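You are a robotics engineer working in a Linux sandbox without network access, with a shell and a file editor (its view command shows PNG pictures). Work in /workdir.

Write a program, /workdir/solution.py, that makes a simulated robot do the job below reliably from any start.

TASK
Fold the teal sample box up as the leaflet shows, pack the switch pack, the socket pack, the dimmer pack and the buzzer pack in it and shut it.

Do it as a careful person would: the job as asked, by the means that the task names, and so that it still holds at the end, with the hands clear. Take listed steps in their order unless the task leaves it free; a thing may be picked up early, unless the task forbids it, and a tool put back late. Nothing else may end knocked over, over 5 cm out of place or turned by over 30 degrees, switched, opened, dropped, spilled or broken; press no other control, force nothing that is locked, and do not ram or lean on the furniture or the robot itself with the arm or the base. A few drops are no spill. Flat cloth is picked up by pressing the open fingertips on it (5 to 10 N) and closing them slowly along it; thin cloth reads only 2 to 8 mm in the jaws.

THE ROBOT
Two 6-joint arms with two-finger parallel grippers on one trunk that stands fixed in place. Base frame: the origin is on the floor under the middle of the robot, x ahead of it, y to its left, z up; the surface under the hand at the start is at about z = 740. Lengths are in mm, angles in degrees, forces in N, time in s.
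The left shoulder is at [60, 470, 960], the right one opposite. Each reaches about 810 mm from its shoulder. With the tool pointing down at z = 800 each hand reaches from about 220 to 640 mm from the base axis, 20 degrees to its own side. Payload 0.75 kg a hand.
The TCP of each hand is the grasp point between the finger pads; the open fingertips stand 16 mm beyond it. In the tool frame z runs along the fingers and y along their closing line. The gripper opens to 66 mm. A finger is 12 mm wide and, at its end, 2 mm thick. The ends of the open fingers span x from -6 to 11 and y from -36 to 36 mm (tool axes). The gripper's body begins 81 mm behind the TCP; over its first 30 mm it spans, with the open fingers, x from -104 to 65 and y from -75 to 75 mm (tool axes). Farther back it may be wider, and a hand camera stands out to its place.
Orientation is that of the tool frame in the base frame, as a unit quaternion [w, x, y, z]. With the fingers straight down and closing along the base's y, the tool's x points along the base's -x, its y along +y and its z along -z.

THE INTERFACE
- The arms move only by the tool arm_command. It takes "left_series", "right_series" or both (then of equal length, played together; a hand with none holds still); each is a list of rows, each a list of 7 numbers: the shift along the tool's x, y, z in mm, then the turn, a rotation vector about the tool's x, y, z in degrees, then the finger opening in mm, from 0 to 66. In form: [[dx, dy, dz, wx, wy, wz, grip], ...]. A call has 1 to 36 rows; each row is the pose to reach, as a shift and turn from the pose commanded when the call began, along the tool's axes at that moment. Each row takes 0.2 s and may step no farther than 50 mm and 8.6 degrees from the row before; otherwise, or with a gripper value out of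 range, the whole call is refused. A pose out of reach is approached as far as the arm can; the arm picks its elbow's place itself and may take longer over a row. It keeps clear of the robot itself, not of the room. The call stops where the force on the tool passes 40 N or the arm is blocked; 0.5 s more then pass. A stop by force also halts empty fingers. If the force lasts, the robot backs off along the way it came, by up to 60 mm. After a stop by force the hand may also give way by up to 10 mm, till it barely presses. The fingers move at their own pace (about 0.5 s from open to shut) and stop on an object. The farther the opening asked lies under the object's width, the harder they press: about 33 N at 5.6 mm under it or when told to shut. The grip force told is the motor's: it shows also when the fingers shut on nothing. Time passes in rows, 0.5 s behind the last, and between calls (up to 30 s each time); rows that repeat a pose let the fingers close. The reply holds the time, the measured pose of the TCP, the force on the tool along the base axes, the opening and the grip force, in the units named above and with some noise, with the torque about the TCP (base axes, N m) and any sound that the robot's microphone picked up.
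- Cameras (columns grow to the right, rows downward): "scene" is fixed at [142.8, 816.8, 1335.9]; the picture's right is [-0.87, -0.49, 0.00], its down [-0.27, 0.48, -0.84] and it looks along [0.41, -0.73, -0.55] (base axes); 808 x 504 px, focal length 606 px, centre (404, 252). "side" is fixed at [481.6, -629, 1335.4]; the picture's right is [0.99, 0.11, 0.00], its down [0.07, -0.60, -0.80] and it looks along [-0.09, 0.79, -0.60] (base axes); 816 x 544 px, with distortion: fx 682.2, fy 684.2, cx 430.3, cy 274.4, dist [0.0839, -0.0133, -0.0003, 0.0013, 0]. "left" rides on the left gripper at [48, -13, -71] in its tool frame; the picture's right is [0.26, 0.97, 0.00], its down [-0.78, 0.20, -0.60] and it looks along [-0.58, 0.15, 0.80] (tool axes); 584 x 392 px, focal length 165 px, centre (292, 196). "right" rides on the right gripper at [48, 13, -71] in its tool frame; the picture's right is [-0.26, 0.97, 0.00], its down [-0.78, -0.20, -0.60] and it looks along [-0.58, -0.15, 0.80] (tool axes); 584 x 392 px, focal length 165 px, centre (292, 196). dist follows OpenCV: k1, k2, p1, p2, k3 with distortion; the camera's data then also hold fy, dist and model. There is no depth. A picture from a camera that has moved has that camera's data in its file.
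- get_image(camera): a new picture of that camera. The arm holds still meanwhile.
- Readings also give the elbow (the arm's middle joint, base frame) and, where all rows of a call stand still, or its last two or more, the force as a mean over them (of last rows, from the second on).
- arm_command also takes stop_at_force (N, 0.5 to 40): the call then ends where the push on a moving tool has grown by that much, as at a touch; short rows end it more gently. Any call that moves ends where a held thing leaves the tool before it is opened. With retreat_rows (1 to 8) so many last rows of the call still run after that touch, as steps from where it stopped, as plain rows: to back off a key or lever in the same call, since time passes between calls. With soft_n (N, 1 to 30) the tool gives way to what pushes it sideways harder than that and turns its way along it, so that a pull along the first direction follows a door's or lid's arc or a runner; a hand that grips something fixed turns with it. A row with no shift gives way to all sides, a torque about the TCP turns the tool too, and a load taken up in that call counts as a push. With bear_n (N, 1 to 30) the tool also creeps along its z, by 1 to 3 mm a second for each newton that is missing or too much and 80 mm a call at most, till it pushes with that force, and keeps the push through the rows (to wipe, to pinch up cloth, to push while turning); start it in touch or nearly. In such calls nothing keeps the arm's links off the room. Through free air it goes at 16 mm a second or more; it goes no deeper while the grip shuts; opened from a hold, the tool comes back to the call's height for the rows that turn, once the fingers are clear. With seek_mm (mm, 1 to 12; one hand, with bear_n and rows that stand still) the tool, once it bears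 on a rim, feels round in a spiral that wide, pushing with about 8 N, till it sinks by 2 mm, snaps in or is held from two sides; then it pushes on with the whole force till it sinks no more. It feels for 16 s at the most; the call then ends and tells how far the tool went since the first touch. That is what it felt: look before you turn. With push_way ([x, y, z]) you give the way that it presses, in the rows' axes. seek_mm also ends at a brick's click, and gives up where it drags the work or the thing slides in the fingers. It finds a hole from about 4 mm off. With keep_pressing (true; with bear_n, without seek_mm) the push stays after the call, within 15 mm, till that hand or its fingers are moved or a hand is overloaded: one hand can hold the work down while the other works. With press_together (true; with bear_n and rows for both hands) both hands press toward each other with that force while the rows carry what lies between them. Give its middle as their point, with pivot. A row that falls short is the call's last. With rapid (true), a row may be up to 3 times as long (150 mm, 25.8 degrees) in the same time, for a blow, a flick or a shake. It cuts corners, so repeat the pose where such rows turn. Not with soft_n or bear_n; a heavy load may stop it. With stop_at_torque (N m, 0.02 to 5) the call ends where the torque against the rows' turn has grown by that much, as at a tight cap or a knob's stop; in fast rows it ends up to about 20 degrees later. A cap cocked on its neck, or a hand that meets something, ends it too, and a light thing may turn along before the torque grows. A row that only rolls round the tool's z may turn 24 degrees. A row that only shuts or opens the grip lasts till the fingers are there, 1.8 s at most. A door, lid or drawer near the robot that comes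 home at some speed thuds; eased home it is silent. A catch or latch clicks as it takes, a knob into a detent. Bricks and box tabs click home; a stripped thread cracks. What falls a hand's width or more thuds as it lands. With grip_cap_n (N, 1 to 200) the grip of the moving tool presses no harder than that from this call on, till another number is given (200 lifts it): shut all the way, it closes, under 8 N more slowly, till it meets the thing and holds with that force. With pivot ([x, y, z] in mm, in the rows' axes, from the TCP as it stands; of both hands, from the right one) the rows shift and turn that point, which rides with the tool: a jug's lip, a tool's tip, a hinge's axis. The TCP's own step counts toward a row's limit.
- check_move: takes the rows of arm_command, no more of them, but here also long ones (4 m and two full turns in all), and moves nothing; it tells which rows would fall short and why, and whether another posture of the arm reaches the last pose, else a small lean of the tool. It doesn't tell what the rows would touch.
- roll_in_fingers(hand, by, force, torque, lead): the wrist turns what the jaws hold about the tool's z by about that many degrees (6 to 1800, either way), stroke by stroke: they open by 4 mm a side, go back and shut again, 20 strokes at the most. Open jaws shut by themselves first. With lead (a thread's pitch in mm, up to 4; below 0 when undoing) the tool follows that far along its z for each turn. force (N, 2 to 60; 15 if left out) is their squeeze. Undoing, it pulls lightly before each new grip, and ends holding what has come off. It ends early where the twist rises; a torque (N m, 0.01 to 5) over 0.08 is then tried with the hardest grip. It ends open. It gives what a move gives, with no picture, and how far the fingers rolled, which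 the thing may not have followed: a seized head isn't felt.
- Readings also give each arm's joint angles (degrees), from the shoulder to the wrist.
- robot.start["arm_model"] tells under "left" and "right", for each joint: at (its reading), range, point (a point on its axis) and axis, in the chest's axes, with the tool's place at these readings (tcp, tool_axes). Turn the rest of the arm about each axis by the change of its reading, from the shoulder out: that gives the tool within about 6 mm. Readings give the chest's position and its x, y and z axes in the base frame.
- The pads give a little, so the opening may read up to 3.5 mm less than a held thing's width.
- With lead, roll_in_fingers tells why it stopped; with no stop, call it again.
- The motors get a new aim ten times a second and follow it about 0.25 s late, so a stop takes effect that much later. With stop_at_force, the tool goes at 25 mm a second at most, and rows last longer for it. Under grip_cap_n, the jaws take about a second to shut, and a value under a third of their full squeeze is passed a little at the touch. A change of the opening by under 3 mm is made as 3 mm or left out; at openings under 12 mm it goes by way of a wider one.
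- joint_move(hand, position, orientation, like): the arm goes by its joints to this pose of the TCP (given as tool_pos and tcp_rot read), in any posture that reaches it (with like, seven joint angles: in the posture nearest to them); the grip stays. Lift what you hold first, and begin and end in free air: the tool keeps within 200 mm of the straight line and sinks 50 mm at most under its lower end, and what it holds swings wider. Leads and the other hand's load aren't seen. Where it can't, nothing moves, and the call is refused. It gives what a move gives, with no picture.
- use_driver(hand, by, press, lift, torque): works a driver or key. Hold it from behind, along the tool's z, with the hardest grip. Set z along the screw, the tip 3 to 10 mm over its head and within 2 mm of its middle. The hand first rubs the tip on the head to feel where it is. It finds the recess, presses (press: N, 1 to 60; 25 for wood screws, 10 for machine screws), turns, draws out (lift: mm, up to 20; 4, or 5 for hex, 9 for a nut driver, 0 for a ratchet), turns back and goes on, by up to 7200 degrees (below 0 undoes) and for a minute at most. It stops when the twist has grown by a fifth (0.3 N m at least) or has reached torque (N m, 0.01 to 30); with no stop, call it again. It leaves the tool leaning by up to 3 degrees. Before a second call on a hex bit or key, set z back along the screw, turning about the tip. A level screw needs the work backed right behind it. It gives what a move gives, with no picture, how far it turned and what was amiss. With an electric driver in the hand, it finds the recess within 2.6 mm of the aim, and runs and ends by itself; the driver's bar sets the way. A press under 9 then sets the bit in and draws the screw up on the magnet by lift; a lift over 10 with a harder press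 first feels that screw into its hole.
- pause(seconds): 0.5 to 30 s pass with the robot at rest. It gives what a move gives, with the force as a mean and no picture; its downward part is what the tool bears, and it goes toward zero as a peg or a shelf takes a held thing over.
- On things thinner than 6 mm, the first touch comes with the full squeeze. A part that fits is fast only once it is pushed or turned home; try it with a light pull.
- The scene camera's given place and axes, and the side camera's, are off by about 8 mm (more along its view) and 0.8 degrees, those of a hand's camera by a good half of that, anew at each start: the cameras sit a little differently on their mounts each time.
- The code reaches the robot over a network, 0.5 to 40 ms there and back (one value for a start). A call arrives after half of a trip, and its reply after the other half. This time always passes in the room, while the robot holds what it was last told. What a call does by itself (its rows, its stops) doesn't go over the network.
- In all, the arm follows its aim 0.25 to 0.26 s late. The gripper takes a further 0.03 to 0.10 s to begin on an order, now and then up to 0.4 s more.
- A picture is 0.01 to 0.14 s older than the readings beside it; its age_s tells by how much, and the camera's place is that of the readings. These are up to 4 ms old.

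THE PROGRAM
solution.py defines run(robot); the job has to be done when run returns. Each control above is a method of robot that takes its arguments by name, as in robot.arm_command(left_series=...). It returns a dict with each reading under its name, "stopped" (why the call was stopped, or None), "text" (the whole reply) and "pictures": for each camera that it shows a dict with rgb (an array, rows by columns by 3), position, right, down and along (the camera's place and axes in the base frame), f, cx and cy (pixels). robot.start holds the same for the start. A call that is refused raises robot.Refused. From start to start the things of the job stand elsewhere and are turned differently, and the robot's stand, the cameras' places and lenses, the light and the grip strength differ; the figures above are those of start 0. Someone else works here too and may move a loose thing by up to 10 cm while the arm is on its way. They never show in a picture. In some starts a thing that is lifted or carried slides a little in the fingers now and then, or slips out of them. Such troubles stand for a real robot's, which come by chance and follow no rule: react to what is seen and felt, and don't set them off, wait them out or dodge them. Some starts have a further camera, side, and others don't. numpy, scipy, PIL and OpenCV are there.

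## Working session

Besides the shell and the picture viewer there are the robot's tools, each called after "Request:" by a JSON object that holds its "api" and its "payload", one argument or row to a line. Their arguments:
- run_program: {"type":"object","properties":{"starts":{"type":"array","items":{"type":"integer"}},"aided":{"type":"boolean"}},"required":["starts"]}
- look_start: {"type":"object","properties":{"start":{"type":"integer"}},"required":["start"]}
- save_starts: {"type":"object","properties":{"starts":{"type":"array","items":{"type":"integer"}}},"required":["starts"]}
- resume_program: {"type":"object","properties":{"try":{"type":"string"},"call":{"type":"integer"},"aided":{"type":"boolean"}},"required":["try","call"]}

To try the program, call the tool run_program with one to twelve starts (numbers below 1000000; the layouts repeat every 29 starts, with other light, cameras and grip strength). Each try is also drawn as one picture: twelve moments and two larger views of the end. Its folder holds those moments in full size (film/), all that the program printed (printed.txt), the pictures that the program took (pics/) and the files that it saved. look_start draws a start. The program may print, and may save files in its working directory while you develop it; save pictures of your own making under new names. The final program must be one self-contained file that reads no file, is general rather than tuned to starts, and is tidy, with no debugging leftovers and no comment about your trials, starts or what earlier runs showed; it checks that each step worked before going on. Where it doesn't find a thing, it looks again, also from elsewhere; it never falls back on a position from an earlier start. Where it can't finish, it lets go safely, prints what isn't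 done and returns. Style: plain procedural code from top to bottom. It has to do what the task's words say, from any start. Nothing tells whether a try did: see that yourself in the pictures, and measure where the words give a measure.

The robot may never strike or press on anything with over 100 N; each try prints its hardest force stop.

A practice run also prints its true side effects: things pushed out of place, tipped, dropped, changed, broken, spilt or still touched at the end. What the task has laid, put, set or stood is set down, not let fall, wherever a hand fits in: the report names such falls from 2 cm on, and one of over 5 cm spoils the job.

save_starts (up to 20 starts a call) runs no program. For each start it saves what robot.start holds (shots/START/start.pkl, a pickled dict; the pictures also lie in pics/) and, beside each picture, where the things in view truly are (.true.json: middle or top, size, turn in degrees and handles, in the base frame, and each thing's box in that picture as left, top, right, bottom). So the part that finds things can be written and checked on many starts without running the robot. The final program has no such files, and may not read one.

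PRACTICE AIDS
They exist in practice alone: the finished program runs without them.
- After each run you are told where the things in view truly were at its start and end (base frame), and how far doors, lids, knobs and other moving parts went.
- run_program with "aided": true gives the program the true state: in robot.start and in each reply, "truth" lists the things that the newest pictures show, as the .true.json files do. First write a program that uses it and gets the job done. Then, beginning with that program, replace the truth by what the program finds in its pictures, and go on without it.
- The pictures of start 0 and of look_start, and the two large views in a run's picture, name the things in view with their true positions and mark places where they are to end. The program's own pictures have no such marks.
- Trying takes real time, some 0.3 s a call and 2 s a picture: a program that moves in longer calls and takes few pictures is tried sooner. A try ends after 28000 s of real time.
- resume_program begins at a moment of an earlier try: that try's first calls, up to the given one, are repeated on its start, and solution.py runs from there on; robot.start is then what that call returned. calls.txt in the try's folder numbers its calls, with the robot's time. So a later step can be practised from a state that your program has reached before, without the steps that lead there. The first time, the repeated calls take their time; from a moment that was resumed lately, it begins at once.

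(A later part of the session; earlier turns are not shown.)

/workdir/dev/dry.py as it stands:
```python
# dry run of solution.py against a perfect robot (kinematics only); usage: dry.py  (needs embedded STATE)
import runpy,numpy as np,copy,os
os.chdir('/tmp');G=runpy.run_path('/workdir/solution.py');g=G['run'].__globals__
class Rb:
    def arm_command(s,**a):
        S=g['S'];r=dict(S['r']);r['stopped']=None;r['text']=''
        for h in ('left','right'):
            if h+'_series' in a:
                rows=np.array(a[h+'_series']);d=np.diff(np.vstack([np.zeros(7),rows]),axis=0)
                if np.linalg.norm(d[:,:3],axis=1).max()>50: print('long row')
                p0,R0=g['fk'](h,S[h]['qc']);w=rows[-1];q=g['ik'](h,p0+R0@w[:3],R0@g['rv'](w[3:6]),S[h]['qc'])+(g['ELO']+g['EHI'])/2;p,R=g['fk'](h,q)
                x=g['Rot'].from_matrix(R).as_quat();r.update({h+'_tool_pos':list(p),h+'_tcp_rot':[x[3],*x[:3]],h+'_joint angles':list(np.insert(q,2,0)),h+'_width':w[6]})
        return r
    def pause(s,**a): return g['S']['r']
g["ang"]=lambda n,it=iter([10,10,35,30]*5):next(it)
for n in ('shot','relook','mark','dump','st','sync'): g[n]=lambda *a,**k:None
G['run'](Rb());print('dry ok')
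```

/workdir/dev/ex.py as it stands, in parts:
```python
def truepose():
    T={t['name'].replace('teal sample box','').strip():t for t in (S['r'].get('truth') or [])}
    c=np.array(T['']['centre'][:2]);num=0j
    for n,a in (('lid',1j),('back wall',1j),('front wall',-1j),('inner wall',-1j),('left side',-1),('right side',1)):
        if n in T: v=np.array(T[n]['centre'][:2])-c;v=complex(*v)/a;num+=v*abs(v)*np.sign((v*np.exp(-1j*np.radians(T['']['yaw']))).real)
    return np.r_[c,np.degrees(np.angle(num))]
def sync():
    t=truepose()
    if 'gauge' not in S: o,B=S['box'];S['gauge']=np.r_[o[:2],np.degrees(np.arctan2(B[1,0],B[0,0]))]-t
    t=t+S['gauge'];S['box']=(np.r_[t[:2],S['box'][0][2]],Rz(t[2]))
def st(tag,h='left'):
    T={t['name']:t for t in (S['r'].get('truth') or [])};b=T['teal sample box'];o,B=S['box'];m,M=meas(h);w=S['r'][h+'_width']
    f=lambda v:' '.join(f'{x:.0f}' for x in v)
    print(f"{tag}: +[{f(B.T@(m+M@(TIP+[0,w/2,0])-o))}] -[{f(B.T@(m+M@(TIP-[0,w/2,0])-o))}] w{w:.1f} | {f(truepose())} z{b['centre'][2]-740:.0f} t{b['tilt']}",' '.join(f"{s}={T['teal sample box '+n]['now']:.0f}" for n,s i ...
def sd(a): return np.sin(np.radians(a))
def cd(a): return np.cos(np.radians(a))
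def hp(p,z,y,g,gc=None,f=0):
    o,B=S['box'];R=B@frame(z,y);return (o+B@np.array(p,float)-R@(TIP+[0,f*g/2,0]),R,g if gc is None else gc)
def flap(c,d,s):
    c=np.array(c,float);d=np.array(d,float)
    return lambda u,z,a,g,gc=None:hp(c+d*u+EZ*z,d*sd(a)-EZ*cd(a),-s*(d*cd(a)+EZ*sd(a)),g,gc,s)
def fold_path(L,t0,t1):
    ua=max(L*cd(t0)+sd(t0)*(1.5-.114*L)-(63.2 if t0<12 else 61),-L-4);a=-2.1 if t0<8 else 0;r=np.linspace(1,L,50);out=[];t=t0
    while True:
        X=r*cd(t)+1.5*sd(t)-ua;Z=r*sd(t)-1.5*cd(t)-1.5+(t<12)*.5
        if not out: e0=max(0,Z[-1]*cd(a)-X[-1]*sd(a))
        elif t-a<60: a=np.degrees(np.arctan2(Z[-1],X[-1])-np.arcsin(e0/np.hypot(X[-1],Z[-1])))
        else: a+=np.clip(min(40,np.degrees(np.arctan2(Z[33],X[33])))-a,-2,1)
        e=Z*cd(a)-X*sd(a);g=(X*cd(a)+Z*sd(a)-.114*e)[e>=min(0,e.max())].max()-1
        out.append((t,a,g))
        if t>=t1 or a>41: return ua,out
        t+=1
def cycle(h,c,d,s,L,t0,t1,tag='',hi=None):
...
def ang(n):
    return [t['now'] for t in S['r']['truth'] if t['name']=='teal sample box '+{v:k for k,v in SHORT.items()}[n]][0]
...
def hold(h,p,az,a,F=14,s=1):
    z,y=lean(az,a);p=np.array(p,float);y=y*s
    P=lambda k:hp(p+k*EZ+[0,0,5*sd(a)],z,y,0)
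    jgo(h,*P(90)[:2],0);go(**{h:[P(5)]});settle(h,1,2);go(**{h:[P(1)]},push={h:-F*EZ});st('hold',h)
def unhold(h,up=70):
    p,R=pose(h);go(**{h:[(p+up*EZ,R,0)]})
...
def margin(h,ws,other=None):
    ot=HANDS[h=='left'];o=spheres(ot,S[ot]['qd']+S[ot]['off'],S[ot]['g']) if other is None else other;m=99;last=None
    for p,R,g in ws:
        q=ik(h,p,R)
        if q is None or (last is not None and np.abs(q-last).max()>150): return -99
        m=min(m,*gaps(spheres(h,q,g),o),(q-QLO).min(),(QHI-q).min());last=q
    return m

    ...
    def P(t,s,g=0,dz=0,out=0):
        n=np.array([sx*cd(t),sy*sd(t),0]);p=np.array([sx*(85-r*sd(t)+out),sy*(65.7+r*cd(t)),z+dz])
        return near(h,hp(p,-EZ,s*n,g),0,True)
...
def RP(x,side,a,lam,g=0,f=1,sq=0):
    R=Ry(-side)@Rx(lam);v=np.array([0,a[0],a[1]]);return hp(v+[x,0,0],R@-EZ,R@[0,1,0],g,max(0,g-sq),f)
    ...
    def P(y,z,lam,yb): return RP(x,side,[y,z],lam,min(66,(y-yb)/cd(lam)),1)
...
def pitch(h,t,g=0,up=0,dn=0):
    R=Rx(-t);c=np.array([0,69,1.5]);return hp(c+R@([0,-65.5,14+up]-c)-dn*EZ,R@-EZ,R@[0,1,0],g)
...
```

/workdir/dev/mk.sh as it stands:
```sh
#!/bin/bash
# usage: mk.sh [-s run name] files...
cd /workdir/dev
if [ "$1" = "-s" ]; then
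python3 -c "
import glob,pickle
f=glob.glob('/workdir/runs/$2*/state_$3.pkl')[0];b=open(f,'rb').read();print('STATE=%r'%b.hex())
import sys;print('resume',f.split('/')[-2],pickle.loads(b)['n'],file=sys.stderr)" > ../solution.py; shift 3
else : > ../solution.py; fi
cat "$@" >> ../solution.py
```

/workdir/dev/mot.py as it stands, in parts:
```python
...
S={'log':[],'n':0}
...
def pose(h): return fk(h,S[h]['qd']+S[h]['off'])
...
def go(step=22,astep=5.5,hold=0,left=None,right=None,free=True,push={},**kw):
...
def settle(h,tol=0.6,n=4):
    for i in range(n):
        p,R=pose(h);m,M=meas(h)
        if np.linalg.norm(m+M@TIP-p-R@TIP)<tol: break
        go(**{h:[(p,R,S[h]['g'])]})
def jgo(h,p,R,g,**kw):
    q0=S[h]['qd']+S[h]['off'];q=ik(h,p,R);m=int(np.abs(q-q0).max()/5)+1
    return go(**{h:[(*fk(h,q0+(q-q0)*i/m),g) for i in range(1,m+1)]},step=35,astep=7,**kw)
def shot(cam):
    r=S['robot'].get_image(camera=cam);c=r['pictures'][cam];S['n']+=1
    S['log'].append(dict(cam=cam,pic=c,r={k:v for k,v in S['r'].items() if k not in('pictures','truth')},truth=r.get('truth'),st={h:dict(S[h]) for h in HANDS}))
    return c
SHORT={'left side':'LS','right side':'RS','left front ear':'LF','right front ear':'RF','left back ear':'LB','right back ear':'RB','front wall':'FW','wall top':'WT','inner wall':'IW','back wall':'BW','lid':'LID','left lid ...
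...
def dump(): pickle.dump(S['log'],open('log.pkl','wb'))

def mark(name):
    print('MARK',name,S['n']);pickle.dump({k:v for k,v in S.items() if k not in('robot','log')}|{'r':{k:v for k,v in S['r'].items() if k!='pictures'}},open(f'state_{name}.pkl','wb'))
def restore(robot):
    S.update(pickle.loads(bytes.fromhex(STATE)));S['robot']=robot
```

```bash
cd /workdir/dev
cat > e1.py <<'E'
def run(robot):
    restore(robot)
    try:
        h='left';sync()
        for n,c,d,s in (('LW',[-79.7,197,0],[-1,0,0],1),('RW',[79.7,197,0],[1,0,0],-1),('FL',[0,247,0],[0,1,0],1)):
            t0=0
            for i in range(4):
                ua,path=fold_path(42,t0,178);P=flap(c,d,s)
                if i==0: jgo(h,*P(ua,75,0,66))
                cycle(h,c,d,s,42,t0,178,n);sync();t0=ang(n)
                if path[-1][0]>170: break
            mark(n)
        shot('scene')
    finally: dump()
E
python3 - <<'E'
s=open('ex.py').read()
s=s.replace("' '.join(f\"{s}={T['teal sample box '+n]['now']:.0f}\" for n,s in SHORT.items() if 'teal sample box '+n in T and abs(T['teal sample box '+n]['now'])>=0.5)","chg(T)")
s+='''
def chg(T):
    o=S.setdefault('last',{});out=[]
    for n,s in SHORT.items():
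        t=T.get('teal sample box '+n)
        if t and abs(t['now']-o.get(s,0))>=1: o[s]=t['now'];out.append(f"{s}={t['now']:.0f}")
    return ' '.join(out)
'''
open('ex.py','w').write(s)
E
./mk.sh -s 041 seated kin.py mot.py cal.py ex.py e1.py; sed -i 's/iter(\[10,10,35,30\]\*5)/iter([30,62,93]*5)/' dry.py; python3 dry.py;python3 - <<'E'
import runpy,numpy as np
G=runpy.run_path('/workdir/solution.py');g=G['run'].__globals__
for t0 in (0,28,35,55,62,70):
    ua,p=g['fold_path'](42,t0,178);print(t0,round(ua,1),[tuple(int(round(x)) for x in w) for w in p[::15]+p[-1:]])
E
```

```text
SHORT left [   0.3    2.3    1.4  180.5  -49.5 -179.7] 
dry ok
0 -21.2 [(0, -2, 62), (15, 7, 62), (30, 17, 60), (45, 28, 58), (60, 38, 54), (65, 42, 53)]
28 -25.5 [(28, 0, 60), (43, 9, 58), (58, 18, 54), (73, 26, 49), (88, 35, 44), (99, 41, 39)]
35 -28.5 [(35, 0, 60), (50, 8, 57), (65, 16, 52), (80, 24, 47), (95, 36, 42), (110, 40, 33), (125, 40, 23), (140, 40, 18), (155, 40, 12), (170, 40, 5), (178, 40, 0)]
55 -39.6 [(55, 0, 60), (70, 11, 57), (85, 26, 55), (100, 37, 49), (115, 40, 39), (130, 40, 30), (145, 40, 23), (160, 36, 15), (175, 13, 10), (178, 7, 8)]
62 -44.2 [(62, 0, 60), (77, 15, 60), (92, 30, 56), (107, 35, 47), (122, 38, 37), (137, 38, 30), (152, 34, 23), (167, 21, 16), (178, 4, 15)]
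70 -46 [(70, 0, 57), (85, 15, 56), (100, 30, 52), (115, 35, 43), (130, 37, 35), (145, 35, 27), (160, 26, 20), (175, 8, 17), (178, 3, 16)]resume 041_start16 253
```

```bash
cd /workdir/dev; sed -i 's/if t>=t1 or a>41: return ua,out/if t>=t1 or a>41 or X[-1]*cd(a)+Z[-1]*sd(a)<2.5: return ua,out/' ex.py; ./mk.sh -s 041 seated kin.py mot.py cal.py ex.py e1.py
```

```text
resume 041_start16 253
```

Request:
{"api": "resume_program", "payload": {
  "try": "041_start16",
  "call": 253,
  "aided": true
}}

```text
start 16: the program ran to its end; ended at 660 s after 83 calls; force stops 2, the hardest at 40 N; side effects: none; picture: runs/042_start16/film.png
truly, at the start (base frame, mm): teal sample box middle [423.0, 178.0, 741.0], turned 14.0 degrees; switch pack middle [312.0, -122.0, 755.0], turned -141.0 degrees; teal sample box inside top [422.0, 179.0, 743.0], turned 14.0 degrees; socket pack middle [529.0, -322.0, 755.0], turned -31.0 degrees; dimmer pack middle [405.0, -119.0, 755.0], turned 99.0 degrees; buzzer pack middle [434.0, -339.0, 755.0], turned 89.0 degrees; teal sample box left front ear middle [340.0, 59.0, 741.0], turned to -0.0 degrees (shut 90.0, open 0.0); teal sample box left side middle [317.0, 151.0, 741.0], turned to -0.0 degrees (shut 90.0, open 0.0); teal sample box front wall middle [446.0, 86.0, 741.0], turned to -0.0 degrees (shut 90.0, open 0.0); teal sample box left back ear middle [294.0, 242.0, 741.0], turned to 0.0 degrees (shut 90.0, open 0.0); teal sample box wall top middle [453.0, 59.0, 741.0], turned to -0.0 degrees (shut 90.0, open 0.0); teal sample box inner wall middle [460.0, 32.0, 741.0], turned to -0.0 degrees (shut 90.0, open 0.0); teal sample box back wall middle [399.0, 269.0, 741.0], turned to -0.0 degrees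 (shut 90.0, open 0.0); teal sample box left lid wing middle [282.0, 334.0, 741.0], turned to 0.0 degrees (shut 90.0, open 0.0); teal sample box right front ear middle [552.0, 113.0, 741.0], turned to -0.0 degrees (shut 90.0, open 0.0); teal sample box right side middle [528.0, 205.0, 741.0], turned to -0.0 degrees (shut 90.0, open 0.0)
truly, at the end (base frame, mm): teal sample box middle [377.0, 146.0, 742.0], turned 1.0 degrees; switch pack middle [312.0, -122.0, 755.0], turned -141.0 degrees; teal sample box inside top [377.0, 148.0, 743.0], turned 1.0 degrees; socket pack middle [529.0, -322.0, 755.0], turned -31.0 degrees; dimmer pack middle [405.0, -119.0, 755.0], turned 99.0 degrees; buzzer pack middle [434.0, -339.0, 755.0], turned 89.0 degrees; teal sample box lid flap middle [371.0, 390.0, 762.0], turned to 97.6 degrees (shut 90.0, open 0.0); teal sample box lid middle [372.0, 329.0, 741.0], turned to 0.0 degrees (shut 90.0, open 0.0); teal sample box left lid wing middle [294.0, 330.0, 760.0], turned to 93.6 degrees (shut 90.0, open 0.0); teal sample box right lid wing middle [449.0, 334.0, 760.0], turned to 99.7 degrees (shut 90.0, open 0.0); teal sample box back wall middle [375.0, 240.0, 742.0], turned to -0.0 degrees (shut 90.0, open 0.0); teal sample box wall top middle [378.0, 80.0, 792.0], turned to 87.2 degrees (shut 90.0, open 0.0); teal sample box left back ear middle [318.0, 216.0, 767.0], turned to 78.2 degrees (shut 90.0, open 0.0); teal sample box right back ear middle [432.0, 219.0, 767.0], turned to 77.1 degrees (shut 90.0, open 0.0); teal sample box front wall middle [378.0, 76.0, 767.0], turned to 89.4 degrees (shut 90.0, open 0.0); teal sample box inner wall middle [378.0, 84.0, 767.0], turned to 92.0 degrees (shut 90.0, open 0.0)
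truly, parts that move: teal sample box left front ear turns from 90 (shut) to 0 (open) degrees: -0 at the start, -0 to 90 on the way, 89.6 at the end; teal sample box left side turns from 90 (shut) to 0 (open) degrees: -0 at the start, -0 to 89.1 on the way, 89.1 at the end; teal sample box front wall turns from 90 (shut) to 0 (open) degrees: -0 at the start, -0 to 90.5 on the way, 89.4 at the end; teal sample box left back ear turns from 90 (shut) to 0 (open) degrees: 0 at the start, 0 to 78.3 on the way, 78.2 at the end; teal sample box wall top turns from 90 (shut) to 0 (open) degrees: -0 at the start, -0 to 87.2 on the way, 87.2 at the end; teal sample box inner wall turns from 90 (shut) to 0 (open) degrees: -0 at the start, -0 to 107.9 on the way, 92 at the end; teal sample box back wall turns from 90 (shut) to 0 (open) degrees: -0 at the start, -0.1 to -0 on the way, -0 at the end; teal sample box left lid wing turns from 90 (shut) to 0 (open) degrees: 0 at the start, 0 to 172 on the way, 93.6 at the end
LW close 62: +[-61 197 4] -[-120 198 1] w59.8 | 381 148 -0 z2 t0 LF=90 LB=78 FW=89 WT=87 IW=92 LW=1
LW up 65 53: +[-60 197 5] -[-98 198 38] w50.8 | 381 148 -0 z2 t0 RB=77 LW=64
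LW rest: +[-58 196 40] -[-124 197 40] w65.9 | 381 148 -0 z2 t0 LW=30
LW close 60: +[-56 197 4] -[-114 197 3] w58.0 | 380 148 -0 z2 t0 
STOP stopped in row 28 (left hand): the force on the tool passed its limit at 40 N (the readings are from after the
LW up 156 11: +[-59 197 5] -[-67 197 12] w11.2 | 380 148 -0 z2 t0 LW=144
LW rest: +[-49 195 62] -[-115 195 61] w65.9 | 381 148 -0 z2 t0 LW=78
LW close 51: +[-37 198 4] -[-83 199 4] w46.1 | 380 148 0 z2 t0 LW=82
LW up 178 16: +[-34 198 6] -[-49 198 7] w14.4 | 380 148 0 z2 t0 LW=172
LW rest: +[-32 196 55] -[-98 196 55] w65.9 | 380 148 0 z2 t0 LW=96
MARK LW 279
RW close 62: +[121 199 1] -[55 199 4] w65.2 | 379 148 0 z2 t0 
RW up 65 53: +[92 198 36] -[55 198 5] w47.9 | 379 148 0 z2 t0 RW=16
RW rest: +[125 198 41] -[59 198 41] w65.9 | 379 148 0 z2 t0 
RW close 60: +[121 198 3] -[56 198 4] w64.4 | 379 148 0 z2 t0 
RW up 78 48: +[93 197 36] -[57 197 5] w47.5 | 379 148 0 z2 t0 RW=82
RW rest: +[124 197 43] -[58 197 43] w65.9 | 377 148 1 z2 t0 RW=40
RW close 60: +[103 197 3] -[46 197 3] w56.2 | 377 148 1 z2 t0 RW=54
RW up 161 11: +[55 197 11] -[48 197 5] w9.4 | 377 148 2 z2 t0 LW=94 RW=163
RW rest: +[116 197 56] -[50 197 55] w65.9 | 377 148 2 z2 t0 RW=92
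RW close 46: +[81 197 3] -[32 197 4] w49.0 | 377 148 2 z2 t0 RW=94
RW up 178 16: +[44 196 9] -[30 196 8] w13.7 | 376 148 1 z2 t0 RW=172
RW rest: +[99 197 51] -[34 197 51] w65.5 | 376 149 2 z2 t0 RW=100
MARK RW 312
FL close 62: +[-2 226 4] -[-2 288 1] w62.3 | 376 149 2 z2 t0 
FL up 65 53: +[-2 225 4] -[-2 264 39] w52.2 | 376 149 2 z2 t0 FL=65
FL rest: +[-0 226 41] -[-0 291 41] w65.5 | 376 149 2 z2 t0 FL=29
FL close 60: +[-1 222 4] -[-1 282 3] w59.4 | 376 149 2 z2 t0 
FL up 155 11: +[-2 226 4] -[-2 233 10] w9.0 | 376 148 2 z2 t0 FL=152
STOP stopped in row 2 (left hand): the force on the tool passed its limit at 40 N (the readings are from after the 
FL rest: +[5 217 60] -[5 283 59] w65.9 | 377 146 1 z2 t0 FL=83
FL close 47: +[-1 201 4] -[-2 248 3] w47.5 | 377 146 1 z2 t0 FL=91
FL up 178 16: +[-1 203 7] -[-1 216 7] w13.3 | 377 146 1 z2 t0 FL=172
FL rest: +[1 201 54] -[2 266 54] w65.9 | 377 146 1 z2 t0 FL=98
MARK FL 335
```

```bash
cd /workdir/dev
cat >> ex.py <<'E'
def ear2(h,sx,sy,t0,tmax=170,z=30,r=42):
    def P(t,s,g=0,dz=0):
        n=np.array([sx*cd(t),sy*sd(t),0]);p=np.array([sx*(84.5-r*sd(t)),sy*(65.7+r*cd(t)),z+dz])
        return hp(p,-EZ,s*n,g)
    m,s=max((margin(h,[P(t0,s,30,50)]+[P(t,s) for t in np.arange(t0,tmax+1,10)]),s) for s in (1,-1));print(m,s)
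    jgo(h,*P(t0,s,30,55));go(**{h:[P(t0,s,30)]},grip_cap_n=30);go(**{h:[P(t0,s)]},hold=4);st('pinch',h)
    go(**{h:[P(t,s) for t in np.arange(t0,tmax+1,6)]},hold=1);st(' max',h)
    go(**{h:[P(t,s) for t in np.arange(tmax,85,-6)]+[P(88,s,12),P(88,s,20),P(88,s,20,55)]});st('rest',h)
def fwhold(x=-20,side=26,lam=0,z=25):
    Q=lambda zz,g:RP(x,side,[-65.5,zz],lam,g,0)
    jgo('right',*Q(90,36));go(right=[Q(z,36)],grip_cap_n=200);settle('right');go(right=[Q(z,0)],hold=4);st('fwhold','right')
    return Q
E
cat > e1.py <<'E'
def run(robot):
    restore(robot)
    try:
        h='left';sync();Q=fwhold();sync()
        ear2(h,1,1,77);sync();ear2(h,-1,1,78)
        go(right=[Q(25,36)],hold=2);go(right=[Q(90,36),hp([-30,-200,150],[0.2,0.1,-1],[0,1,0],36)]);sync();mark('ears2')
        jgo(h,*pitch(h,0,34,60));go(left=[pitch(h,0,34)],grip_cap_n=200);settle(h);go(left=[pitch(h,0)],hold=4);st('pinch')
        for a,b in ((0,20),(20,50),(50,80),(80,96)):
            go(left=[pitch(h,t,0,0,3) for t in range(a+2,b+1,4)]);st(f'p{b}')
        go(left=[pitch(h,t,0,0,1) for t in range(92,45,-4)]);st('back');mark('pitched')
        go(left=[pitch(h,t,0,0,0) for t in range(44,-1,-4)]);st('down')
        go(left=[pitch(h,0,34)]*3+[pitch(h,0,34,60)]);st('rel');sync();mark('bw')
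    finally: dump()
E
./mk.sh -s 042 FL kin.py mot.py cal.py ex.py e1.py; python3 dry.py
```

```text
29.10526425735945 1
-50.141317077993875 1resume 042_start16 335
Traceback (most recent call last):
  File "/workdir/dev/dry.py", line 17, in <module>
    G['run'](Rb());print('dry ok')
    ~~~~~~~~^^^^^^
  File "/workdir/solution.py", line 415, in run
    ear2(h,1,1,77);sync();ear2(h,-1,1,78)
                          ~~~~^^^^^^^^^^^
  File "/workdir/solution.py", line 404, in ear2
    jgo(h,*P(t0,s,30,55));go(**{h:[P(t0,s,30)]},grip_cap_n=30);go(**{h:[P(t0,s)]},hold=4);st('pinch',h)
                          ~~^^^^^^^^^^^^^^^^^^^^^^^^^^^^^^^^^^
  File "/workdir/solution.py", line 94, in go
    if (len(P)==1 and gp[0]<0) or gp[1]<0 or (qd<QLO).any() or (qd>QHI).any(): raise RuntimeError(f'{h} at {np.round(p)} gaps {np.round(gp)} q {np.round(qd)}')
                                                                               ^^^^^^^^^^^^^^^^^^^^^^^^^^^^^^^^^^^^^^^^^^^^^^^^^^^^^^^^^^^^^^^^^^^^^^^^^^^^^^^^
RuntimeError: left at [336. 219. 785.] gaps [-2. 70.] q [ 42.  24. 115.   0.  41.  56.]
```

```bash
cd /workdir/dev; python3 - <<'E'
s=open('e1.py').read()
s=s.replace("Q=fwhold();sync()","hold('right',[0,-66.5,52],-105,30,F=16,s=-1);sync()").replace("go(right=[Q(25,36)],hold=2);go(right=[Q(90,36),hp([-30,-200,150],[0.2,0.1,-1],[0,1,0],36)]);","unhold('right');p,R=pose('right');go(right=[(p+[0,-130,30],R,0)]);")
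open('e1.py','w').write(s)
E
./mk.sh -s 042 FL kin.py mot.py cal.py ex.py e1.py; python3 dry.py
```

```text
26.22738607008519 1
-18.15660328174878 1resume 042_start16 335
Traceback (most recent call last):
  File "/workdir/dev/dry.py", line 17, in <module>
    G['run'](Rb());print('dry ok')
    ~~~~~~~~^^^^^^
  File "/workdir/solution.py", line 415, in run
    ear2(h,1,1,77);sync();ear2(h,-1,1,78)
                          ~~~~^^^^^^^^^^^
  File "/workdir/solution.py", line 405, in ear2
    go(**{h:[P(t,s) for t in np.arange(t0,tmax+1,6)]},hold=1);st(' max',h)
    ~~^^^^^^^^^^^^^^^^^^^^^^^^^^^^^^^^^^^^^^^^^^^^^^^^^^^^^^^
  File "/workdir/solution.py", line 94, in go
    if (len(P)==1 and gp[0]<0) or gp[1]<0 or (qd<QLO).any() or (qd>QHI).any(): raise RuntimeError(f'{h} at {np.round(p)} gaps {np.round(gp)} q {np.round(qd)}')
                                                                               ^^^^^^^^^^^^^^^^^^^^^^^^^^^^^^^^^^^^^^^^^^^^^^^^^^^^^^^^^^^^^^^^^^^^^^^^^^^^^^^^
RuntimeError: left at [328. 181. 785.] gaps [-2. 71.] q [ 47.  26. 110.   0.  44.  10.]
```

```bash
cd /workdir/dev; for v in "[40,-66.5,52],-105,38" "[60,-66.5,52],-100,42" "[20,-66.5,52],-100,45"; do sed -i "s/hold('right',\[[^]]*\],-[0-9]*,[0-9]*/hold('right',$v/" e1.py; ./mk.sh -s 042 FL kin.py mot.py cal.py ex.py e1.py 2>/dev/null; python3 dry.py 2>&1 | grep -v '^ '; done
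```

```text
29.505045338399114 1
-2.176653615000994 1
Traceback (most recent call last):
RuntimeError: left at [309. 166. 785.] gaps [-1. 44.] q [ 51.  26. 110.  -0.  44. -17.]
29.505045338399114 1
15.665455667404714 1
dry ok
29.505045338399114 1
7.599749636922326 1
dry ok
```

```bash
cd /workdir/dev; sed -i "s/hold('right',\[[^]]*\],-[0-9]*,[0-9]*/hold('right',[55,-66.5,51],-100,42/" e1.py; ./mk.sh -s 042 FL kin.py mot.py cal.py ex.py e1.py; python3 dry.py
```

```text
29.505045338399114 1
14.664542293150575 1
dry okresume 042_start16 335
```

Request:
{"api": "resume_program", "payload": {
  "try": "042_start16",
  "call": 335,
  "aided": true
}}

```text
start 16: the program ran to its end; ended at 741 s after 36 calls; force stops 2, the hardest at 40 N; side effects: none; picture: runs/043_start16/film.png
truly, at the start (base frame, mm): teal sample box middle [423.0, 178.0, 741.0], turned 14.0 degrees; switch pack middle [312.0, -122.0, 755.0], turned -141.0 degrees; teal sample box inside top [422.0, 179.0, 743.0], turned 14.0 degrees; socket pack middle [529.0, -322.0, 755.0], turned -31.0 degrees; dimmer pack middle [405.0, -119.0, 755.0], turned 99.0 degrees; buzzer pack middle [434.0, -339.0, 755.0], turned 89.0 degrees; teal sample box left front ear middle [340.0, 59.0, 741.0], turned to -0.0 degrees (shut 90.0, open 0.0); teal sample box left side middle [317.0, 151.0, 741.0], turned to -0.0 degrees (shut 90.0, open 0.0); teal sample box front wall middle [446.0, 86.0, 741.0], turned to -0.0 degrees (shut 90.0, open 0.0); teal sample box left back ear middle [294.0, 242.0, 741.0], turned to 0.0 degrees (shut 90.0, open 0.0); teal sample box wall top middle [453.0, 59.0, 741.0], turned to -0.0 degrees (shut 90.0, open 0.0); teal sample box inner wall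 middle [460.0, 32.0, 741.0], turned to -0.0 degrees (shut 90.0, open 0.0); teal sample box back wall middle [399.0, 269.0, 741.0], turned to -0.0 degrees (shut 90.0, open 0.0); teal sample box left lid wing middle [282.0, 334.0, 741.0], turned to 0.0 degrees (shut 90.0, open 0.0); teal sample box right front ear middle [552.0, 113.0, 741.0], turned to -0.0 degrees (shut 90.0, open 0.0); teal sample box right side middle [528.0, 205.0, 741.0], turned to -0.0 degrees (shut 90.0, open 0.0)
truly, at the end (base frame, mm): teal sample box middle [373.0, 155.0, 741.0], turned 0.0 degrees; switch pack middle [312.0, -122.0, 755.0], turned -141.0 degrees; teal sample box inside top [373.0, 157.0, 743.0], turned 0.0 degrees; socket pack middle [529.0, -322.0, 755.0], turned -31.0 degrees; dimmer pack middle [405.0, -119.0, 755.0], turned 99.0 degrees; buzzer pack middle [434.0, -339.0, 755.0], turned 89.0 degrees; teal sample box wall top middle [373.0, 89.0, 792.0], turned to 86.7 degrees (shut 90.0, open 0.0); teal sample box inner wall middle [373.0, 93.0, 767.0], turned to 92.5 degrees (shut 90.0, open 0.0); teal sample box front wall middle [373.0, 86.0, 767.0], turned to 89.4 degrees (shut 90.0, open 0.0); teal sample box right side middle [457.0, 155.0, 767.0], turned to 90.6 degrees (shut 90.0, open 0.0); teal sample box left side middle [289.0, 155.0, 767.0], turned to 89.3 degrees (shut 90.0, open 0.0); teal sample box right back ear middle [429.0, 221.0, 766.0], turned to 88.9 degrees (shut 90.0, open 0.0); teal sample box left back ear middle [317.0, 221.0, 767.0], turned to 89.5 degrees (shut 90.0, open 0.0); teal sample box back wall middle [373.0, 245.0, 755.0], turned to 33.0 degrees (shut 90.0, open 0.0); teal sample box lid middle [373.0, 320.0, 803.0], turned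 to -0.4 degrees (shut 90.0, open 0.0); teal sample box right lid wing middle [449.0, 313.0, 820.0], turned to 99.7 degrees (shut 90.0, open 0.0)
truly, parts that move: teal sample box left front ear turns from 90 (shut) to 0 (open) degrees: -0 at the start, -0 to -0 on the way, -0 at the end; teal sample box left side turns from 90 (shut) to 0 (open) degrees: -0 at the start, -0 to 89.3 on the way, 89.3 at the end; teal sample box front wall turns from 90 (shut) to 0 (open) degrees: -0 at the start, -0 to 90.5 on the way, 89.4 at the end; teal sample box left back ear turns from 90 (shut) to 0 (open) degrees: 0 at the start, 0 to 158.2 on the way, 89.5 at the end; teal sample box wall top turns from 90 (shut) to 0 (open) degrees: -0 at the start, -0 to 88 on the way, 86.7 at the end; teal sample box inner wall turns from 90 (shut) to 0 (open) degrees: -0 at the start, -0 to 93.2 on the way, 92.5 at the end; teal sample box back wall turns from 90 (shut) to 0 (open) degrees: -0 at the start, -0.6 to 90.8 on the way, 33 at the end; teal sample box left lid wing turns from 90 (shut) to 0 (open) degrees: 0 at the start, 0 to 172 on the way, 93.6 at the end
hold: +[52 -70 53] -[52 -70 53] w0.0 | 377 146 1 z2 t0 RS=89
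29.496612403291152 1
pinch: +[44 76 29] -[43 74 29] w1.8 | 378 147 1 z1 t0 LS=89
 max: +[69 24 29] -[72 24 29] w2.9 | 378 146 1 z3 t1 RB=158
rest: +[47 77 84] -[46 57 84] w19.8 | 380 149 -1 z2 t0 RS=91 RB=90
18.291736248010835 1
pinch: +[-44 74 30] -[-43 73 30] w1.8 | 380 149 -1 z1 t0 
 max: +[-67 27 30] -[-70 26 30] w2.9 | 380 149 -1 z1 t0 LB=158
rest: +[-49 75 84] -[-49 55 83] w19.8 | 376 150 1 z2 t0 LB=91
MARK ears2 357
pinch: +[0 -61 16] -[0 -70 16] w8.3 | 376 151 0 z2 t0 IW=93
p20: +[1 -52 54] -[1 -60 56] w8.3 | 377 154 0 z24 t16 FW=90 BW=12 LID=4
p50: +[2 -5 109] -[2 -11 116] w8.6 | 377 178 1 z55 t47 BW=44
p80: +[1 59 132] -[1 57 141] w8.6 | 375 210 0 z69 t77 LB=90 RB=89 BW=77 LID=0
p96: +[1 91 133] -[1 92 141] w8.6 | 375 226 0 z71 t91 LB=94 RB=94 BW=91
back: +[-0 -8 104] -[-0 -14 110] w8.6 | 375 177 -0 z50 t45 LB=90 RB=89 BW=45
MARK pitched 369
down: +[-3 -58 16] -[-3 -66 16] w8.3 | 373 155 0 z3 t2 FW=90 BW=34
rel: +[-4 -47 61] -[-4 -82 61] w34.6 | 373 155 0 z1 t0 BW=33
MARK bw 371
```

```bash
cd /workdir/dev
cat >> ex.py <<'E'
def lidtip(b,phi,l=100,el=45,s=1,g=50,x=0,off=4,bw=None):
    d=lambda a:np.array([0,cd(a),sd(a)]);p=np.array([x,69,1.5])+50.4*d(b)+l*d(b+phi)+off*d(b+phi-90)
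    return hp(p,-d(el),[s,0,0],g)
E
cat > e1.py <<'E'
def run(robot):
    restore(robot)
    try:
        h='left';sync();go(left=[hp([0,60,230],-EZ,[0,1,0],50)]);L=lambda b,phi,**k:lidtip(b,phi,s=-1,**k)
        p,R,g=L(20,0);jgo(h,p+[0,70,130],R,50);go(left=[(p+[0,70,0],R,50)])
        hold('right',[55,-66.5,51],-100,42,F=14,s=-1);sync()
        go(left=[L(b,0) for b in range(20,91,5)]);st('b90');mark('b90')
        for a,b in ((0,30),(30,45),(45,60),(60,70),(70,80),(80,86),(86,91)):
            go(left=[L(90,phi,el=45+phi*.4) for phi in np.linspace(a,b,4)[1:]]);st(f'phi{b}')
            if b in (60,91): shot('scene')
        go(left=[L(90,90,el=81)],push={h:-14*EZ},hold=2);st('press')
        unhold('right');p,R=pose(h);go(left=[(p+60*EZ,R,50)]);st('off');go(left=[(p+120*EZ,R,50)],hold=15);st('wait');shot('left')
    finally: dump()
E
./mk.sh -s 043 bw kin.py mot.py cal.py ex.py e1.py; python3 dry.py
```

```text
dry okresume 043_start16 371
```

Request:
{"api": "resume_program", "payload": {
  "try": "043_start16",
  "call": 371,
  "aided": true
}}

```text
start 16: the program ran to its end; ended at 777 s after 23 calls; force stops 2, the hardest at 40 N; side effects: none; picture: runs/044_start16/film.png
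truly, at the start (base frame, mm): teal sample box middle [423.0, 178.0, 741.0], turned 14.0 degrees; switch pack middle [312.0, -122.0, 755.0], turned -141.0 degrees; teal sample box inside top [422.0, 179.0, 743.0], turned 14.0 degrees; socket pack middle [529.0, -322.0, 755.0], turned -31.0 degrees; dimmer pack middle [405.0, -119.0, 755.0], turned 99.0 degrees; buzzer pack middle [434.0, -339.0, 755.0], turned 89.0 degrees; teal sample box left front ear middle [340.0, 59.0, 741.0], turned to -0.0 degrees (shut 90.0, open 0.0); teal sample box left side middle [317.0, 151.0, 741.0], turned to -0.0 degrees (shut 90.0, open 0.0); teal sample box front wall middle [446.0, 86.0, 741.0], turned to -0.0 degrees (shut 90.0, open 0.0); teal sample box left back ear middle [294.0, 242.0, 741.0], turned to 0.0 degrees (shut 90.0, open 0.0); teal sample box wall top middle [453.0, 59.0, 741.0], turned to -0.0 degrees (shut 90.0, open 0.0); teal sample box inner wall middle [460.0, 32.0, 741.0], turned to -0.0 degrees (shut 90.0, open 0.0); teal sample box back wall middle [399.0, 269.0, 741.0], turned to -0.0 degrees (shut 90.0, open 0.0); teal sample box left lid wing middle [282.0, 334.0, 741.0], turned to 0.0 degrees (shut 90.0, open 0.0); teal sample box right front ear middle [552.0, 113.0, 741.0], turned to -0.0 degrees (shut 90.0, open 0.0); teal sample box right side middle [528.0, 205.0, 741.0], turned to -0.0 degrees (shut 90.0, open 0.0)
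truly, at the end (base frame, mm): teal sample box middle [374.0, 150.0, 741.0], turned 2.0 degrees; switch pack middle [312.0, -122.0, 755.0], turned -141.0 degrees; teal sample box inside top [374.0, 151.0, 743.0], turned 2.0 degrees; socket pack middle [529.0, -322.0, 755.0], turned -31.0 degrees; dimmer pack middle [405.0, -119.0, 755.0], turned 99.0 degrees; buzzer pack middle [434.0, -339.0, 755.0], turned 89.0 degrees; teal sample box lid flap middle [372.0, 210.0, 900.0], turned to 97.4 degrees (shut 90.0, open 0.0); teal sample box wall top middle [377.0, 84.0, 791.0], turned to 92.6 degrees (shut 90.0, open 0.0); teal sample box front wall middle [377.0, 80.0, 767.0], turned to 89.4 degrees (shut 90.0, open 0.0); teal sample box inner wall middle [377.0, 87.0, 767.0], turned to 86.6 degrees (shut 90.0, open 0.0); teal sample box lid middle [371.0, 240.0, 843.0], turned to 50.1 degrees (shut 90.0, open 0.0); teal sample box right side middle [458.0, 153.0, 767.0], turned to 90.5 degrees (shut 90.0, open 0.0); teal sample box right lid wing middle [448.0, 224.0, 843.0], turned to 99.6 degrees (shut 90.0, open 0.0); teal sample box left lid wing middle [293.0, 218.0, 843.0], turned to 93.6 degrees (shut 90.0, open 0.0); teal sample box right back ear middle [428.0, 218.0, 766.0], turned to 89.4 degrees (shut 90.0, open 0.0); teal sample box left side middle [290.0, 146.0, 767.0], turned to 89.7 degrees (shut 90.0, open 0.0)
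truly, parts that move: teal sample box left front ear turns from 90 (shut) to 0 (open) degrees: -0 at the start, -0 to -0 on the way, -0 at the end; teal sample box left side turns from 90 (shut) to 0 (open) degrees: -0 at the start, -0 to 89.7 on the way, 89.7 at the end; teal sample box front wall turns from 90 (shut) to 0 (open) degrees: -0 at the start, -0 to 90.5 on the way, 89.4 at the end; teal sample box left back ear turns from 90 (shut) to 0 (open) degrees: 0 at the start, 0 to 158.2 on the way, 90 at the end; teal sample box wall top turns from 90 (shut) to 0 (open) degrees: -0 at the start, -0 to 93.9 on the way, 92.6 at the end; teal sample box inner wall turns from 90 (shut) to 0 (open) degrees: -0 at the start, -0 to 93.2 on the way, 86.6 at the end; teal sample box back wall turns from 90 (shut) to 0 (open) degrees: -0 at the start, -0.6 to 91.2 on the way, 82.9 at the end; teal sample box left lid wing turns from 90 (shut) to 0 (open) degrees: 0 at the start, 0 to 93.6 on the way, 93.6 at the end
hold: +[54 -70 53] -[54 -70 53] w0.0 | 373 155 0 z1 t0 
b90: +[-25 73 151] -[25 73 151] w50.4 | 373 155 0 z2 t0 BW=86 LID=6
MARK b90 380
phi30: +[-24 23 142] -[27 23 142] w50.4 | 373 155 0 z3 t1 FW=90 BW=90 LID=28
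phi45: +[-25 1 126] -[25 1 126] w50.4 | 373 155 0 z3 t1 LID=43
phi60: +[-26 -16 105] -[24 -16 105] w50.4 | 373 155 0 z2 t1 LID=59
phi70: +[-26 -24 90] -[24 -24 90] w50.4 | 373 155 0 z2 t1 FW=89 LID=68
phi80: +[-25 -29 86] -[27 -29 87] w51.8 | 373 155 0 z4 t2 FW=90 WT=91 IW=89 LID=71 FL=99
STOP stopped in row 2 (left hand): the force on the tool passed its limit at 40 N (the readings are from after the 
phi86: +[-25 -29 86] -[26 -31 87] w51.1 | 373 155 0 z4 t2 IW=87
STOP stopped in row 4 (left hand): the force on the tool passed its limit at 40 N (the readings are from after the 
phi91: +[-23 -35 87] -[28 -36 89] w51.1 | 374 152 2 z6 t4 WT=94 FL=100
press: +[-29 -25 50] -[21 -25 49] w50.4 | 374 151 2 z1 t0 FW=89 WT=93 LID=93 FL=98
off: +[-22 -34 123] -[29 -34 124] w50.4 | 374 150 2 z1 t0 BW=83 LID=64
wait: +[-22 -32 182] -[29 -31 182] w50.4 | 374 150 2 z1 t0 LID=50
```

```bash
cd /workdir/dev
cat >> ex.py <<'E'
def lidA(b,phi,l,a=37,g=60):
    d=lambda t:np.array([0,cd(t),sd(t)]);p=np.array([0,69,1.5])+50.4*d(b)+l*d(b+phi)+2.5*d(b+phi-90)
    return hp(p,-d(90-a),d(-a),g,g,-1)
def lidB(a,g=60):
    d=lambda t:np.array([0,cd(t),sd(t)]);return hp([0,71.5,38],-d(90-a),d(-a),g,g,1)
def sty(y,z,el=45): return hp([0,y,z],[0,cd(el),-sd(el)],[1,0,0],30)
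E
cat > e1.py <<'E'
def run(robot):
    restore(robot)
    try:
        h='left';sync();c,d,s=[0,247,0],[0,1,0],1;jgo(h,*flap(c,d,s)(-21,75,0,66))
        cycle(h,c,d,s,42,0,178,'FL');sync();cycle(h,c,d,s,42,ang('FL'),135,'FL');sync()
        hold('right',[55,-66.5,51],-100,42,F=16,s=-1);sync()
        ear2(h,1,1,77);sync();ear2(h,-1,1,78)
        unhold('right');p,R=pose('right');go(right=[(p+[0,-130,30],R,0)]);sync()
        jgo(h,*pitch(h,0,34,60));go(left=[pitch(h,0,34)],grip_cap_n=200);settle(h);go(left=[pitch(h,0)],hold=4)
        go(left=[pitch(h,t,0,0,3) for t in range(2,96,4)]);st(f'p')
        go(left=[pitch(h,t,0,0,0) for t in range(92,-1,-4)]);st('down')
        go(left=[pitch(h,0,34)]*3+[pitch(h,0,34,60)]);st('rel');sync()
        go(left=[hp([0,60,230],-EZ,[0,1,0],50)])
        p,R,g=lidA(24,0,110);jgo(h,p+[0,70,130],R,60);go(left=[(p+[0,70,0],R,60)]);mark('bw')
        hold('right',[0,-66.5,51],-100,42,F=14,s=-1);sync()
        go(left=[lidA(b,0,110) for b in range(24,91,6)]);st('b90')
        go(left=[lidA(90,phi,110-phi*.95) for phi in range(0,56,5)]);st('phi55');mark('p55')
        unhold('right',25);jgo('right',*sty(-105,85));sync()
        go(left=[lidB(37)]);settle(h);st('B37');shot('scene')
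        go(right=[sty(-95,80)]);settle('right');go(right=[sty(-48,80)]);st('flap','right');shot('scene')
        go(left=[lidB(25)],right=[sty(-53,61)],step=6,astep=3);st('in','right')
        go(right=[sty(-100,75)]);st('out','right')
        go(left=[lidB(13)],hold=2);st('shut');mark('shut')
        p,R=pose(h);go(left=[(p+[0,5,0],R,66),(p+[0,10,70],R,66)]);st('off');go(left=[(p+120*EZ,R,50)],hold=25);st('wait');shot('left')
        robot.pause(seconds=20);S['r']=robot.pause(seconds=1);st('later')
    finally: dump()
E
./mk.sh -s 042 RW kin.py mot.py cal.py ex.py e1.py; python3 dry.py
```

```text
29.949106210781707 1
14.66454229315039 1
dry okresume 042_start16 312
```

Request:
{"api": "resume_program", "payload": {
  "try": "042_start16",
  "call": 312,
  "aided": true
}}

```text
start 16: the program ran to its end; ended at 791 s after 78 calls; force stops 1, the hardest at 40 N; side effects: kit lid is still touched; picture: runs/045_start16/film.png
truly, at the start (base frame, mm): teal sample box middle [423.0, 178.0, 741.0], turned 14.0 degrees; switch pack middle [312.0, -122.0, 755.0], turned -141.0 degrees; teal sample box inside top [422.0, 179.0, 743.0], turned 14.0 degrees; socket pack middle [529.0, -322.0, 755.0], turned -31.0 degrees; dimmer pack middle [405.0, -119.0, 755.0], turned 99.0 degrees; buzzer pack middle [434.0, -339.0, 755.0], turned 89.0 degrees; teal sample box left front ear middle [340.0, 59.0, 741.0], turned to -0.0 degrees (shut 90.0, open 0.0); teal sample box left side middle [317.0, 151.0, 741.0], turned to -0.0 degrees (shut 90.0, open 0.0); teal sample box front wall middle [446.0, 86.0, 741.0], turned to -0.0 degrees (shut 90.0, open 0.0); teal sample box left back ear middle [294.0, 242.0, 741.0], turned to 0.0 degrees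 (shut 90.0, open 0.0); teal sample box wall top middle [453.0, 59.0, 741.0], turned to -0.0 degrees (shut 90.0, open 0.0); teal sample box inner wall middle [460.0, 32.0, 741.0], turned to -0.0 degrees (shut 90.0, open 0.0); teal sample box back wall middle [399.0, 269.0, 741.0], turned to -0.0 degrees (shut 90.0, open 0.0); teal sample box left lid wing middle [282.0, 334.0, 741.0], turned to 0.0 degrees (shut 90.0, open 0.0); teal sample box right front ear middle [552.0, 113.0, 741.0], turned to -0.0 degrees (shut 90.0, open 0.0); teal sample box right side middle [528.0, 205.0, 741.0], turned to -0.0 degrees (shut 90.0, open 0.0)
truly, at the end (base frame, mm): teal sample box middle [369.0, 139.0, 742.0], turned 1.0 degrees; switch pack middle [312.0, -122.0, 755.0], turned -141.0 degrees; teal sample box inside top [369.0, 141.0, 743.0], turned 1.0 degrees; socket pack middle [529.0, -322.0, 755.0], turned -31.0 degrees; dimmer pack middle [405.0, -119.0, 755.0], turned 99.0 degrees; buzzer pack middle [434.0, -339.0, 755.0], turned 89.0 degrees; teal sample box lid flap middle [368.0, 195.0, 909.0], turned to 73.8 degrees (shut 90.0, open 0.0); teal sample box wall top middle [371.0, 73.0, 792.0], turned to 84.4 degrees (shut 90.0, open 0.0); teal sample box front wall middle [371.0, 70.0, 767.0], turned to 89.5 degrees (shut 90.0, open 0.0); teal sample box inner wall middle [371.0, 77.0, 768.0], turned to 94.8 degrees (shut 90.0, open 0.0); teal sample box lid middle [367.0, 227.0, 844.0], turned to 48.6 degrees (shut 90.0, open 0.0); teal sample box left front ear middle [316.0, 72.0, 766.0], turned to 89.6 degrees (shut 90.0, open 0.0); teal sample box right lid wing middle [444.0, 210.0, 843.0], turned to 99.6 degrees (shut 90.0, open 0.0); teal sample box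 left lid wing middle [289.0, 206.0, 843.0], turned to 93.6 degrees (shut 90.0, open 0.0); teal sample box left side middle [286.0, 137.0, 767.0], turned to 90.9 degrees (shut 90.0, open 0.0); teal sample box right side middle [453.0, 141.0, 767.0], turned to 90.7 degrees (shut 90.0, open 0.0)
truly, parts that move: teal sample box left front ear turns from 90 (shut) to 0 (open) degrees: -0 at the start, -0 to 89.6 on the way, 89.6 at the end; teal sample box left side turns from 90 (shut) to 0 (open) degrees: -0 at the start, -0 to 90.9 on the way, 90.9 at the end; teal sample box front wall turns from 90 (shut) to 0 (open) degrees: -0 at the start, -0 to 90.3 on the way, 89.5 at the end; teal sample box left back ear turns from 90 (shut) to 0 (open) degrees: 0 at the start, 0 to 155.9 on the way, 88.9 at the end; teal sample box wall top turns from 90 (shut) to 0 (open) degrees: -0 at the start, -0 to 87.2 on the way, 84.4 at the end; teal sample box inner wall turns from 90 (shut) to 0 (open) degrees: -0 at the start, -0 to 95.3 on the way, 94.8 at the end; teal sample box back wall turns from 90 (shut) to 0 (open) degrees: -0 at the start, -1.3 to 90.5 on the way, 52.1 at the end; teal sample box left lid wing turns from 90 (shut) to 0 (open) degrees: 0 at the start, 0 to 172 on the way, 93.6 at the end
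FL close 62: +[-1 226 4] -[-1 288 1] w62.3 | 376 149 2 z2 t0 
FL up 65 53: +[-1 225 4] -[-1 265 39] w52.6 | 376 149 2 z2 t0 FL=65
FL rest: +[-0 225 41] -[0 291 41] w65.9 | 376 149 2 z2 t0 FL=29
FL close 60: +[0 221 4] -[0 282 3] w60.8 | 376 149 2 z2 t0 
FL up 135 18: +[-1 228 4] -[-1 238 13] w12.6 | 376 148 2 z2 t0 FL=133
FL rest: +[1 222 54] -[2 287 54] w65.9 | 376 148 2 z2 t0 FL=73
hold: +[53 -67 54] -[53 -67 54] w0.0 | 376 148 2 z2 t0 LS=89 RS=89
29.85744144457979 1
pinch: +[43 76 29] -[42 74 29] w1.8 | 377 148 2 z2 t0 
 max: +[68 24 28] -[71 24 28] w2.9 | 377 148 1 z2 t0 RB=157
rest: +[46 79 87] -[46 60 87] w19.8 | 380 152 -1 z2 t0 RS=91 RB=90
19.213081197849505 1
pinch: +[-43 75 28] -[-43 73 28] w1.8 | 380 152 -1 z2 t0 
 max: +[-68 31 28] -[-71 30 28] w3.2 | 377 154 -1 z2 t0 LB=156
rest: +[-46 72 88] -[-46 52 88] w20.2 | 373 154 1 z4 t2 LS=91 LB=90 BW=-1
p: +[2 89 133] -[2 89 142] w8.3 | 371 227 1 z72 t92 IW=94 BW=90 LID=2
down: +[-2 -62 16] -[-2 -71 16] w8.3 | 369 154 1 z2 t0 LB=89 RB=88 WT=85 IW=95 BW=34 LID=0
rel: +[1 -47 73] -[1 -81 73] w34.2 | 369 154 1 z1 t0 
MARK bw 362
hold: +[-2 -67 55] -[-2 -67 55] w0.0 | 369 154 1 z2 t0 
b90: +[1 120 127] -[1 72 163] w60.1 | 369 154 2 z2 t0 BW=86 LID=6
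phi55: +[-0 69 54] -[-1 21 91] w60.5 | 369 154 2 z2 t0 LB=90 RB=90 BW=90 LID=52
MARK p55 369
B37: +[-0 71 38] -[-0 23 74] w60.5 | 369 152 1 z1 t0 LID=65
flap: +[16 -51 80] -[-13 -50 80] w29.9 | 369 147 1 z1 t0 LID=60 FL=128
in: +[16 -55 59] -[-14 -55 59] w29.9 | 370 147 1 z1 t0 LID=74 FL=134
out: +[13 -97 74] -[-17 -97 74] w29.9 | 370 147 1 z1 t0 LID=76 FL=98
shut: +[0 72 38] -[0 14 51] w60.1 | 370 147 1 z1 t0 LID=92 FL=88
MARK shut 385
off: +[-1 84 104] -[-1 20 119] w65.9 | 369 139 2 z1 t0 LB=89 RB=89 BW=71 LID=57 FL=74
wait: +[0 65 160] -[0 17 171] w50.0 | 369 139 1 z1 t0 BW=53 LID=50
later: +[0 65 160] -[0 17 171] w50.0 | 369 139 1 z2 t0
```

```bash
cd /workdir/dev; cat > e1.py <<'E'
def run(robot):
    restore(robot)
    try:
        h='left';sync()
        def pr_(t): print(t,{t['name'][16:]:t['now'] for t in S['r']['truth'] if 'now' in t and t['name'][16:] in ('lid','back wall','lid flap','front wall','left back ear','right back ear')},np.round(truepose(),1))
        d=lambda t:np.array([0,cd(t),sd(t)]);A=lambda z,a,g:hp([0,14,z],-d(90-a),d(-a),g,g,-1)
        pr_('0');go(left=[A(51.5,5,66)],hold=2);pr_('B off');shot('scene')
        for z in (53,54.5,56,58,61,65,70):
            go(left=[A(z,0,66)],hold=4);pr_(z)
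        shot('scene');shot('right')
    finally: dump()
E
./mk.sh -s 045 shut kin.py mot.py cal.py ex.py e1.py
```

```text
resume 045_start16 385
```

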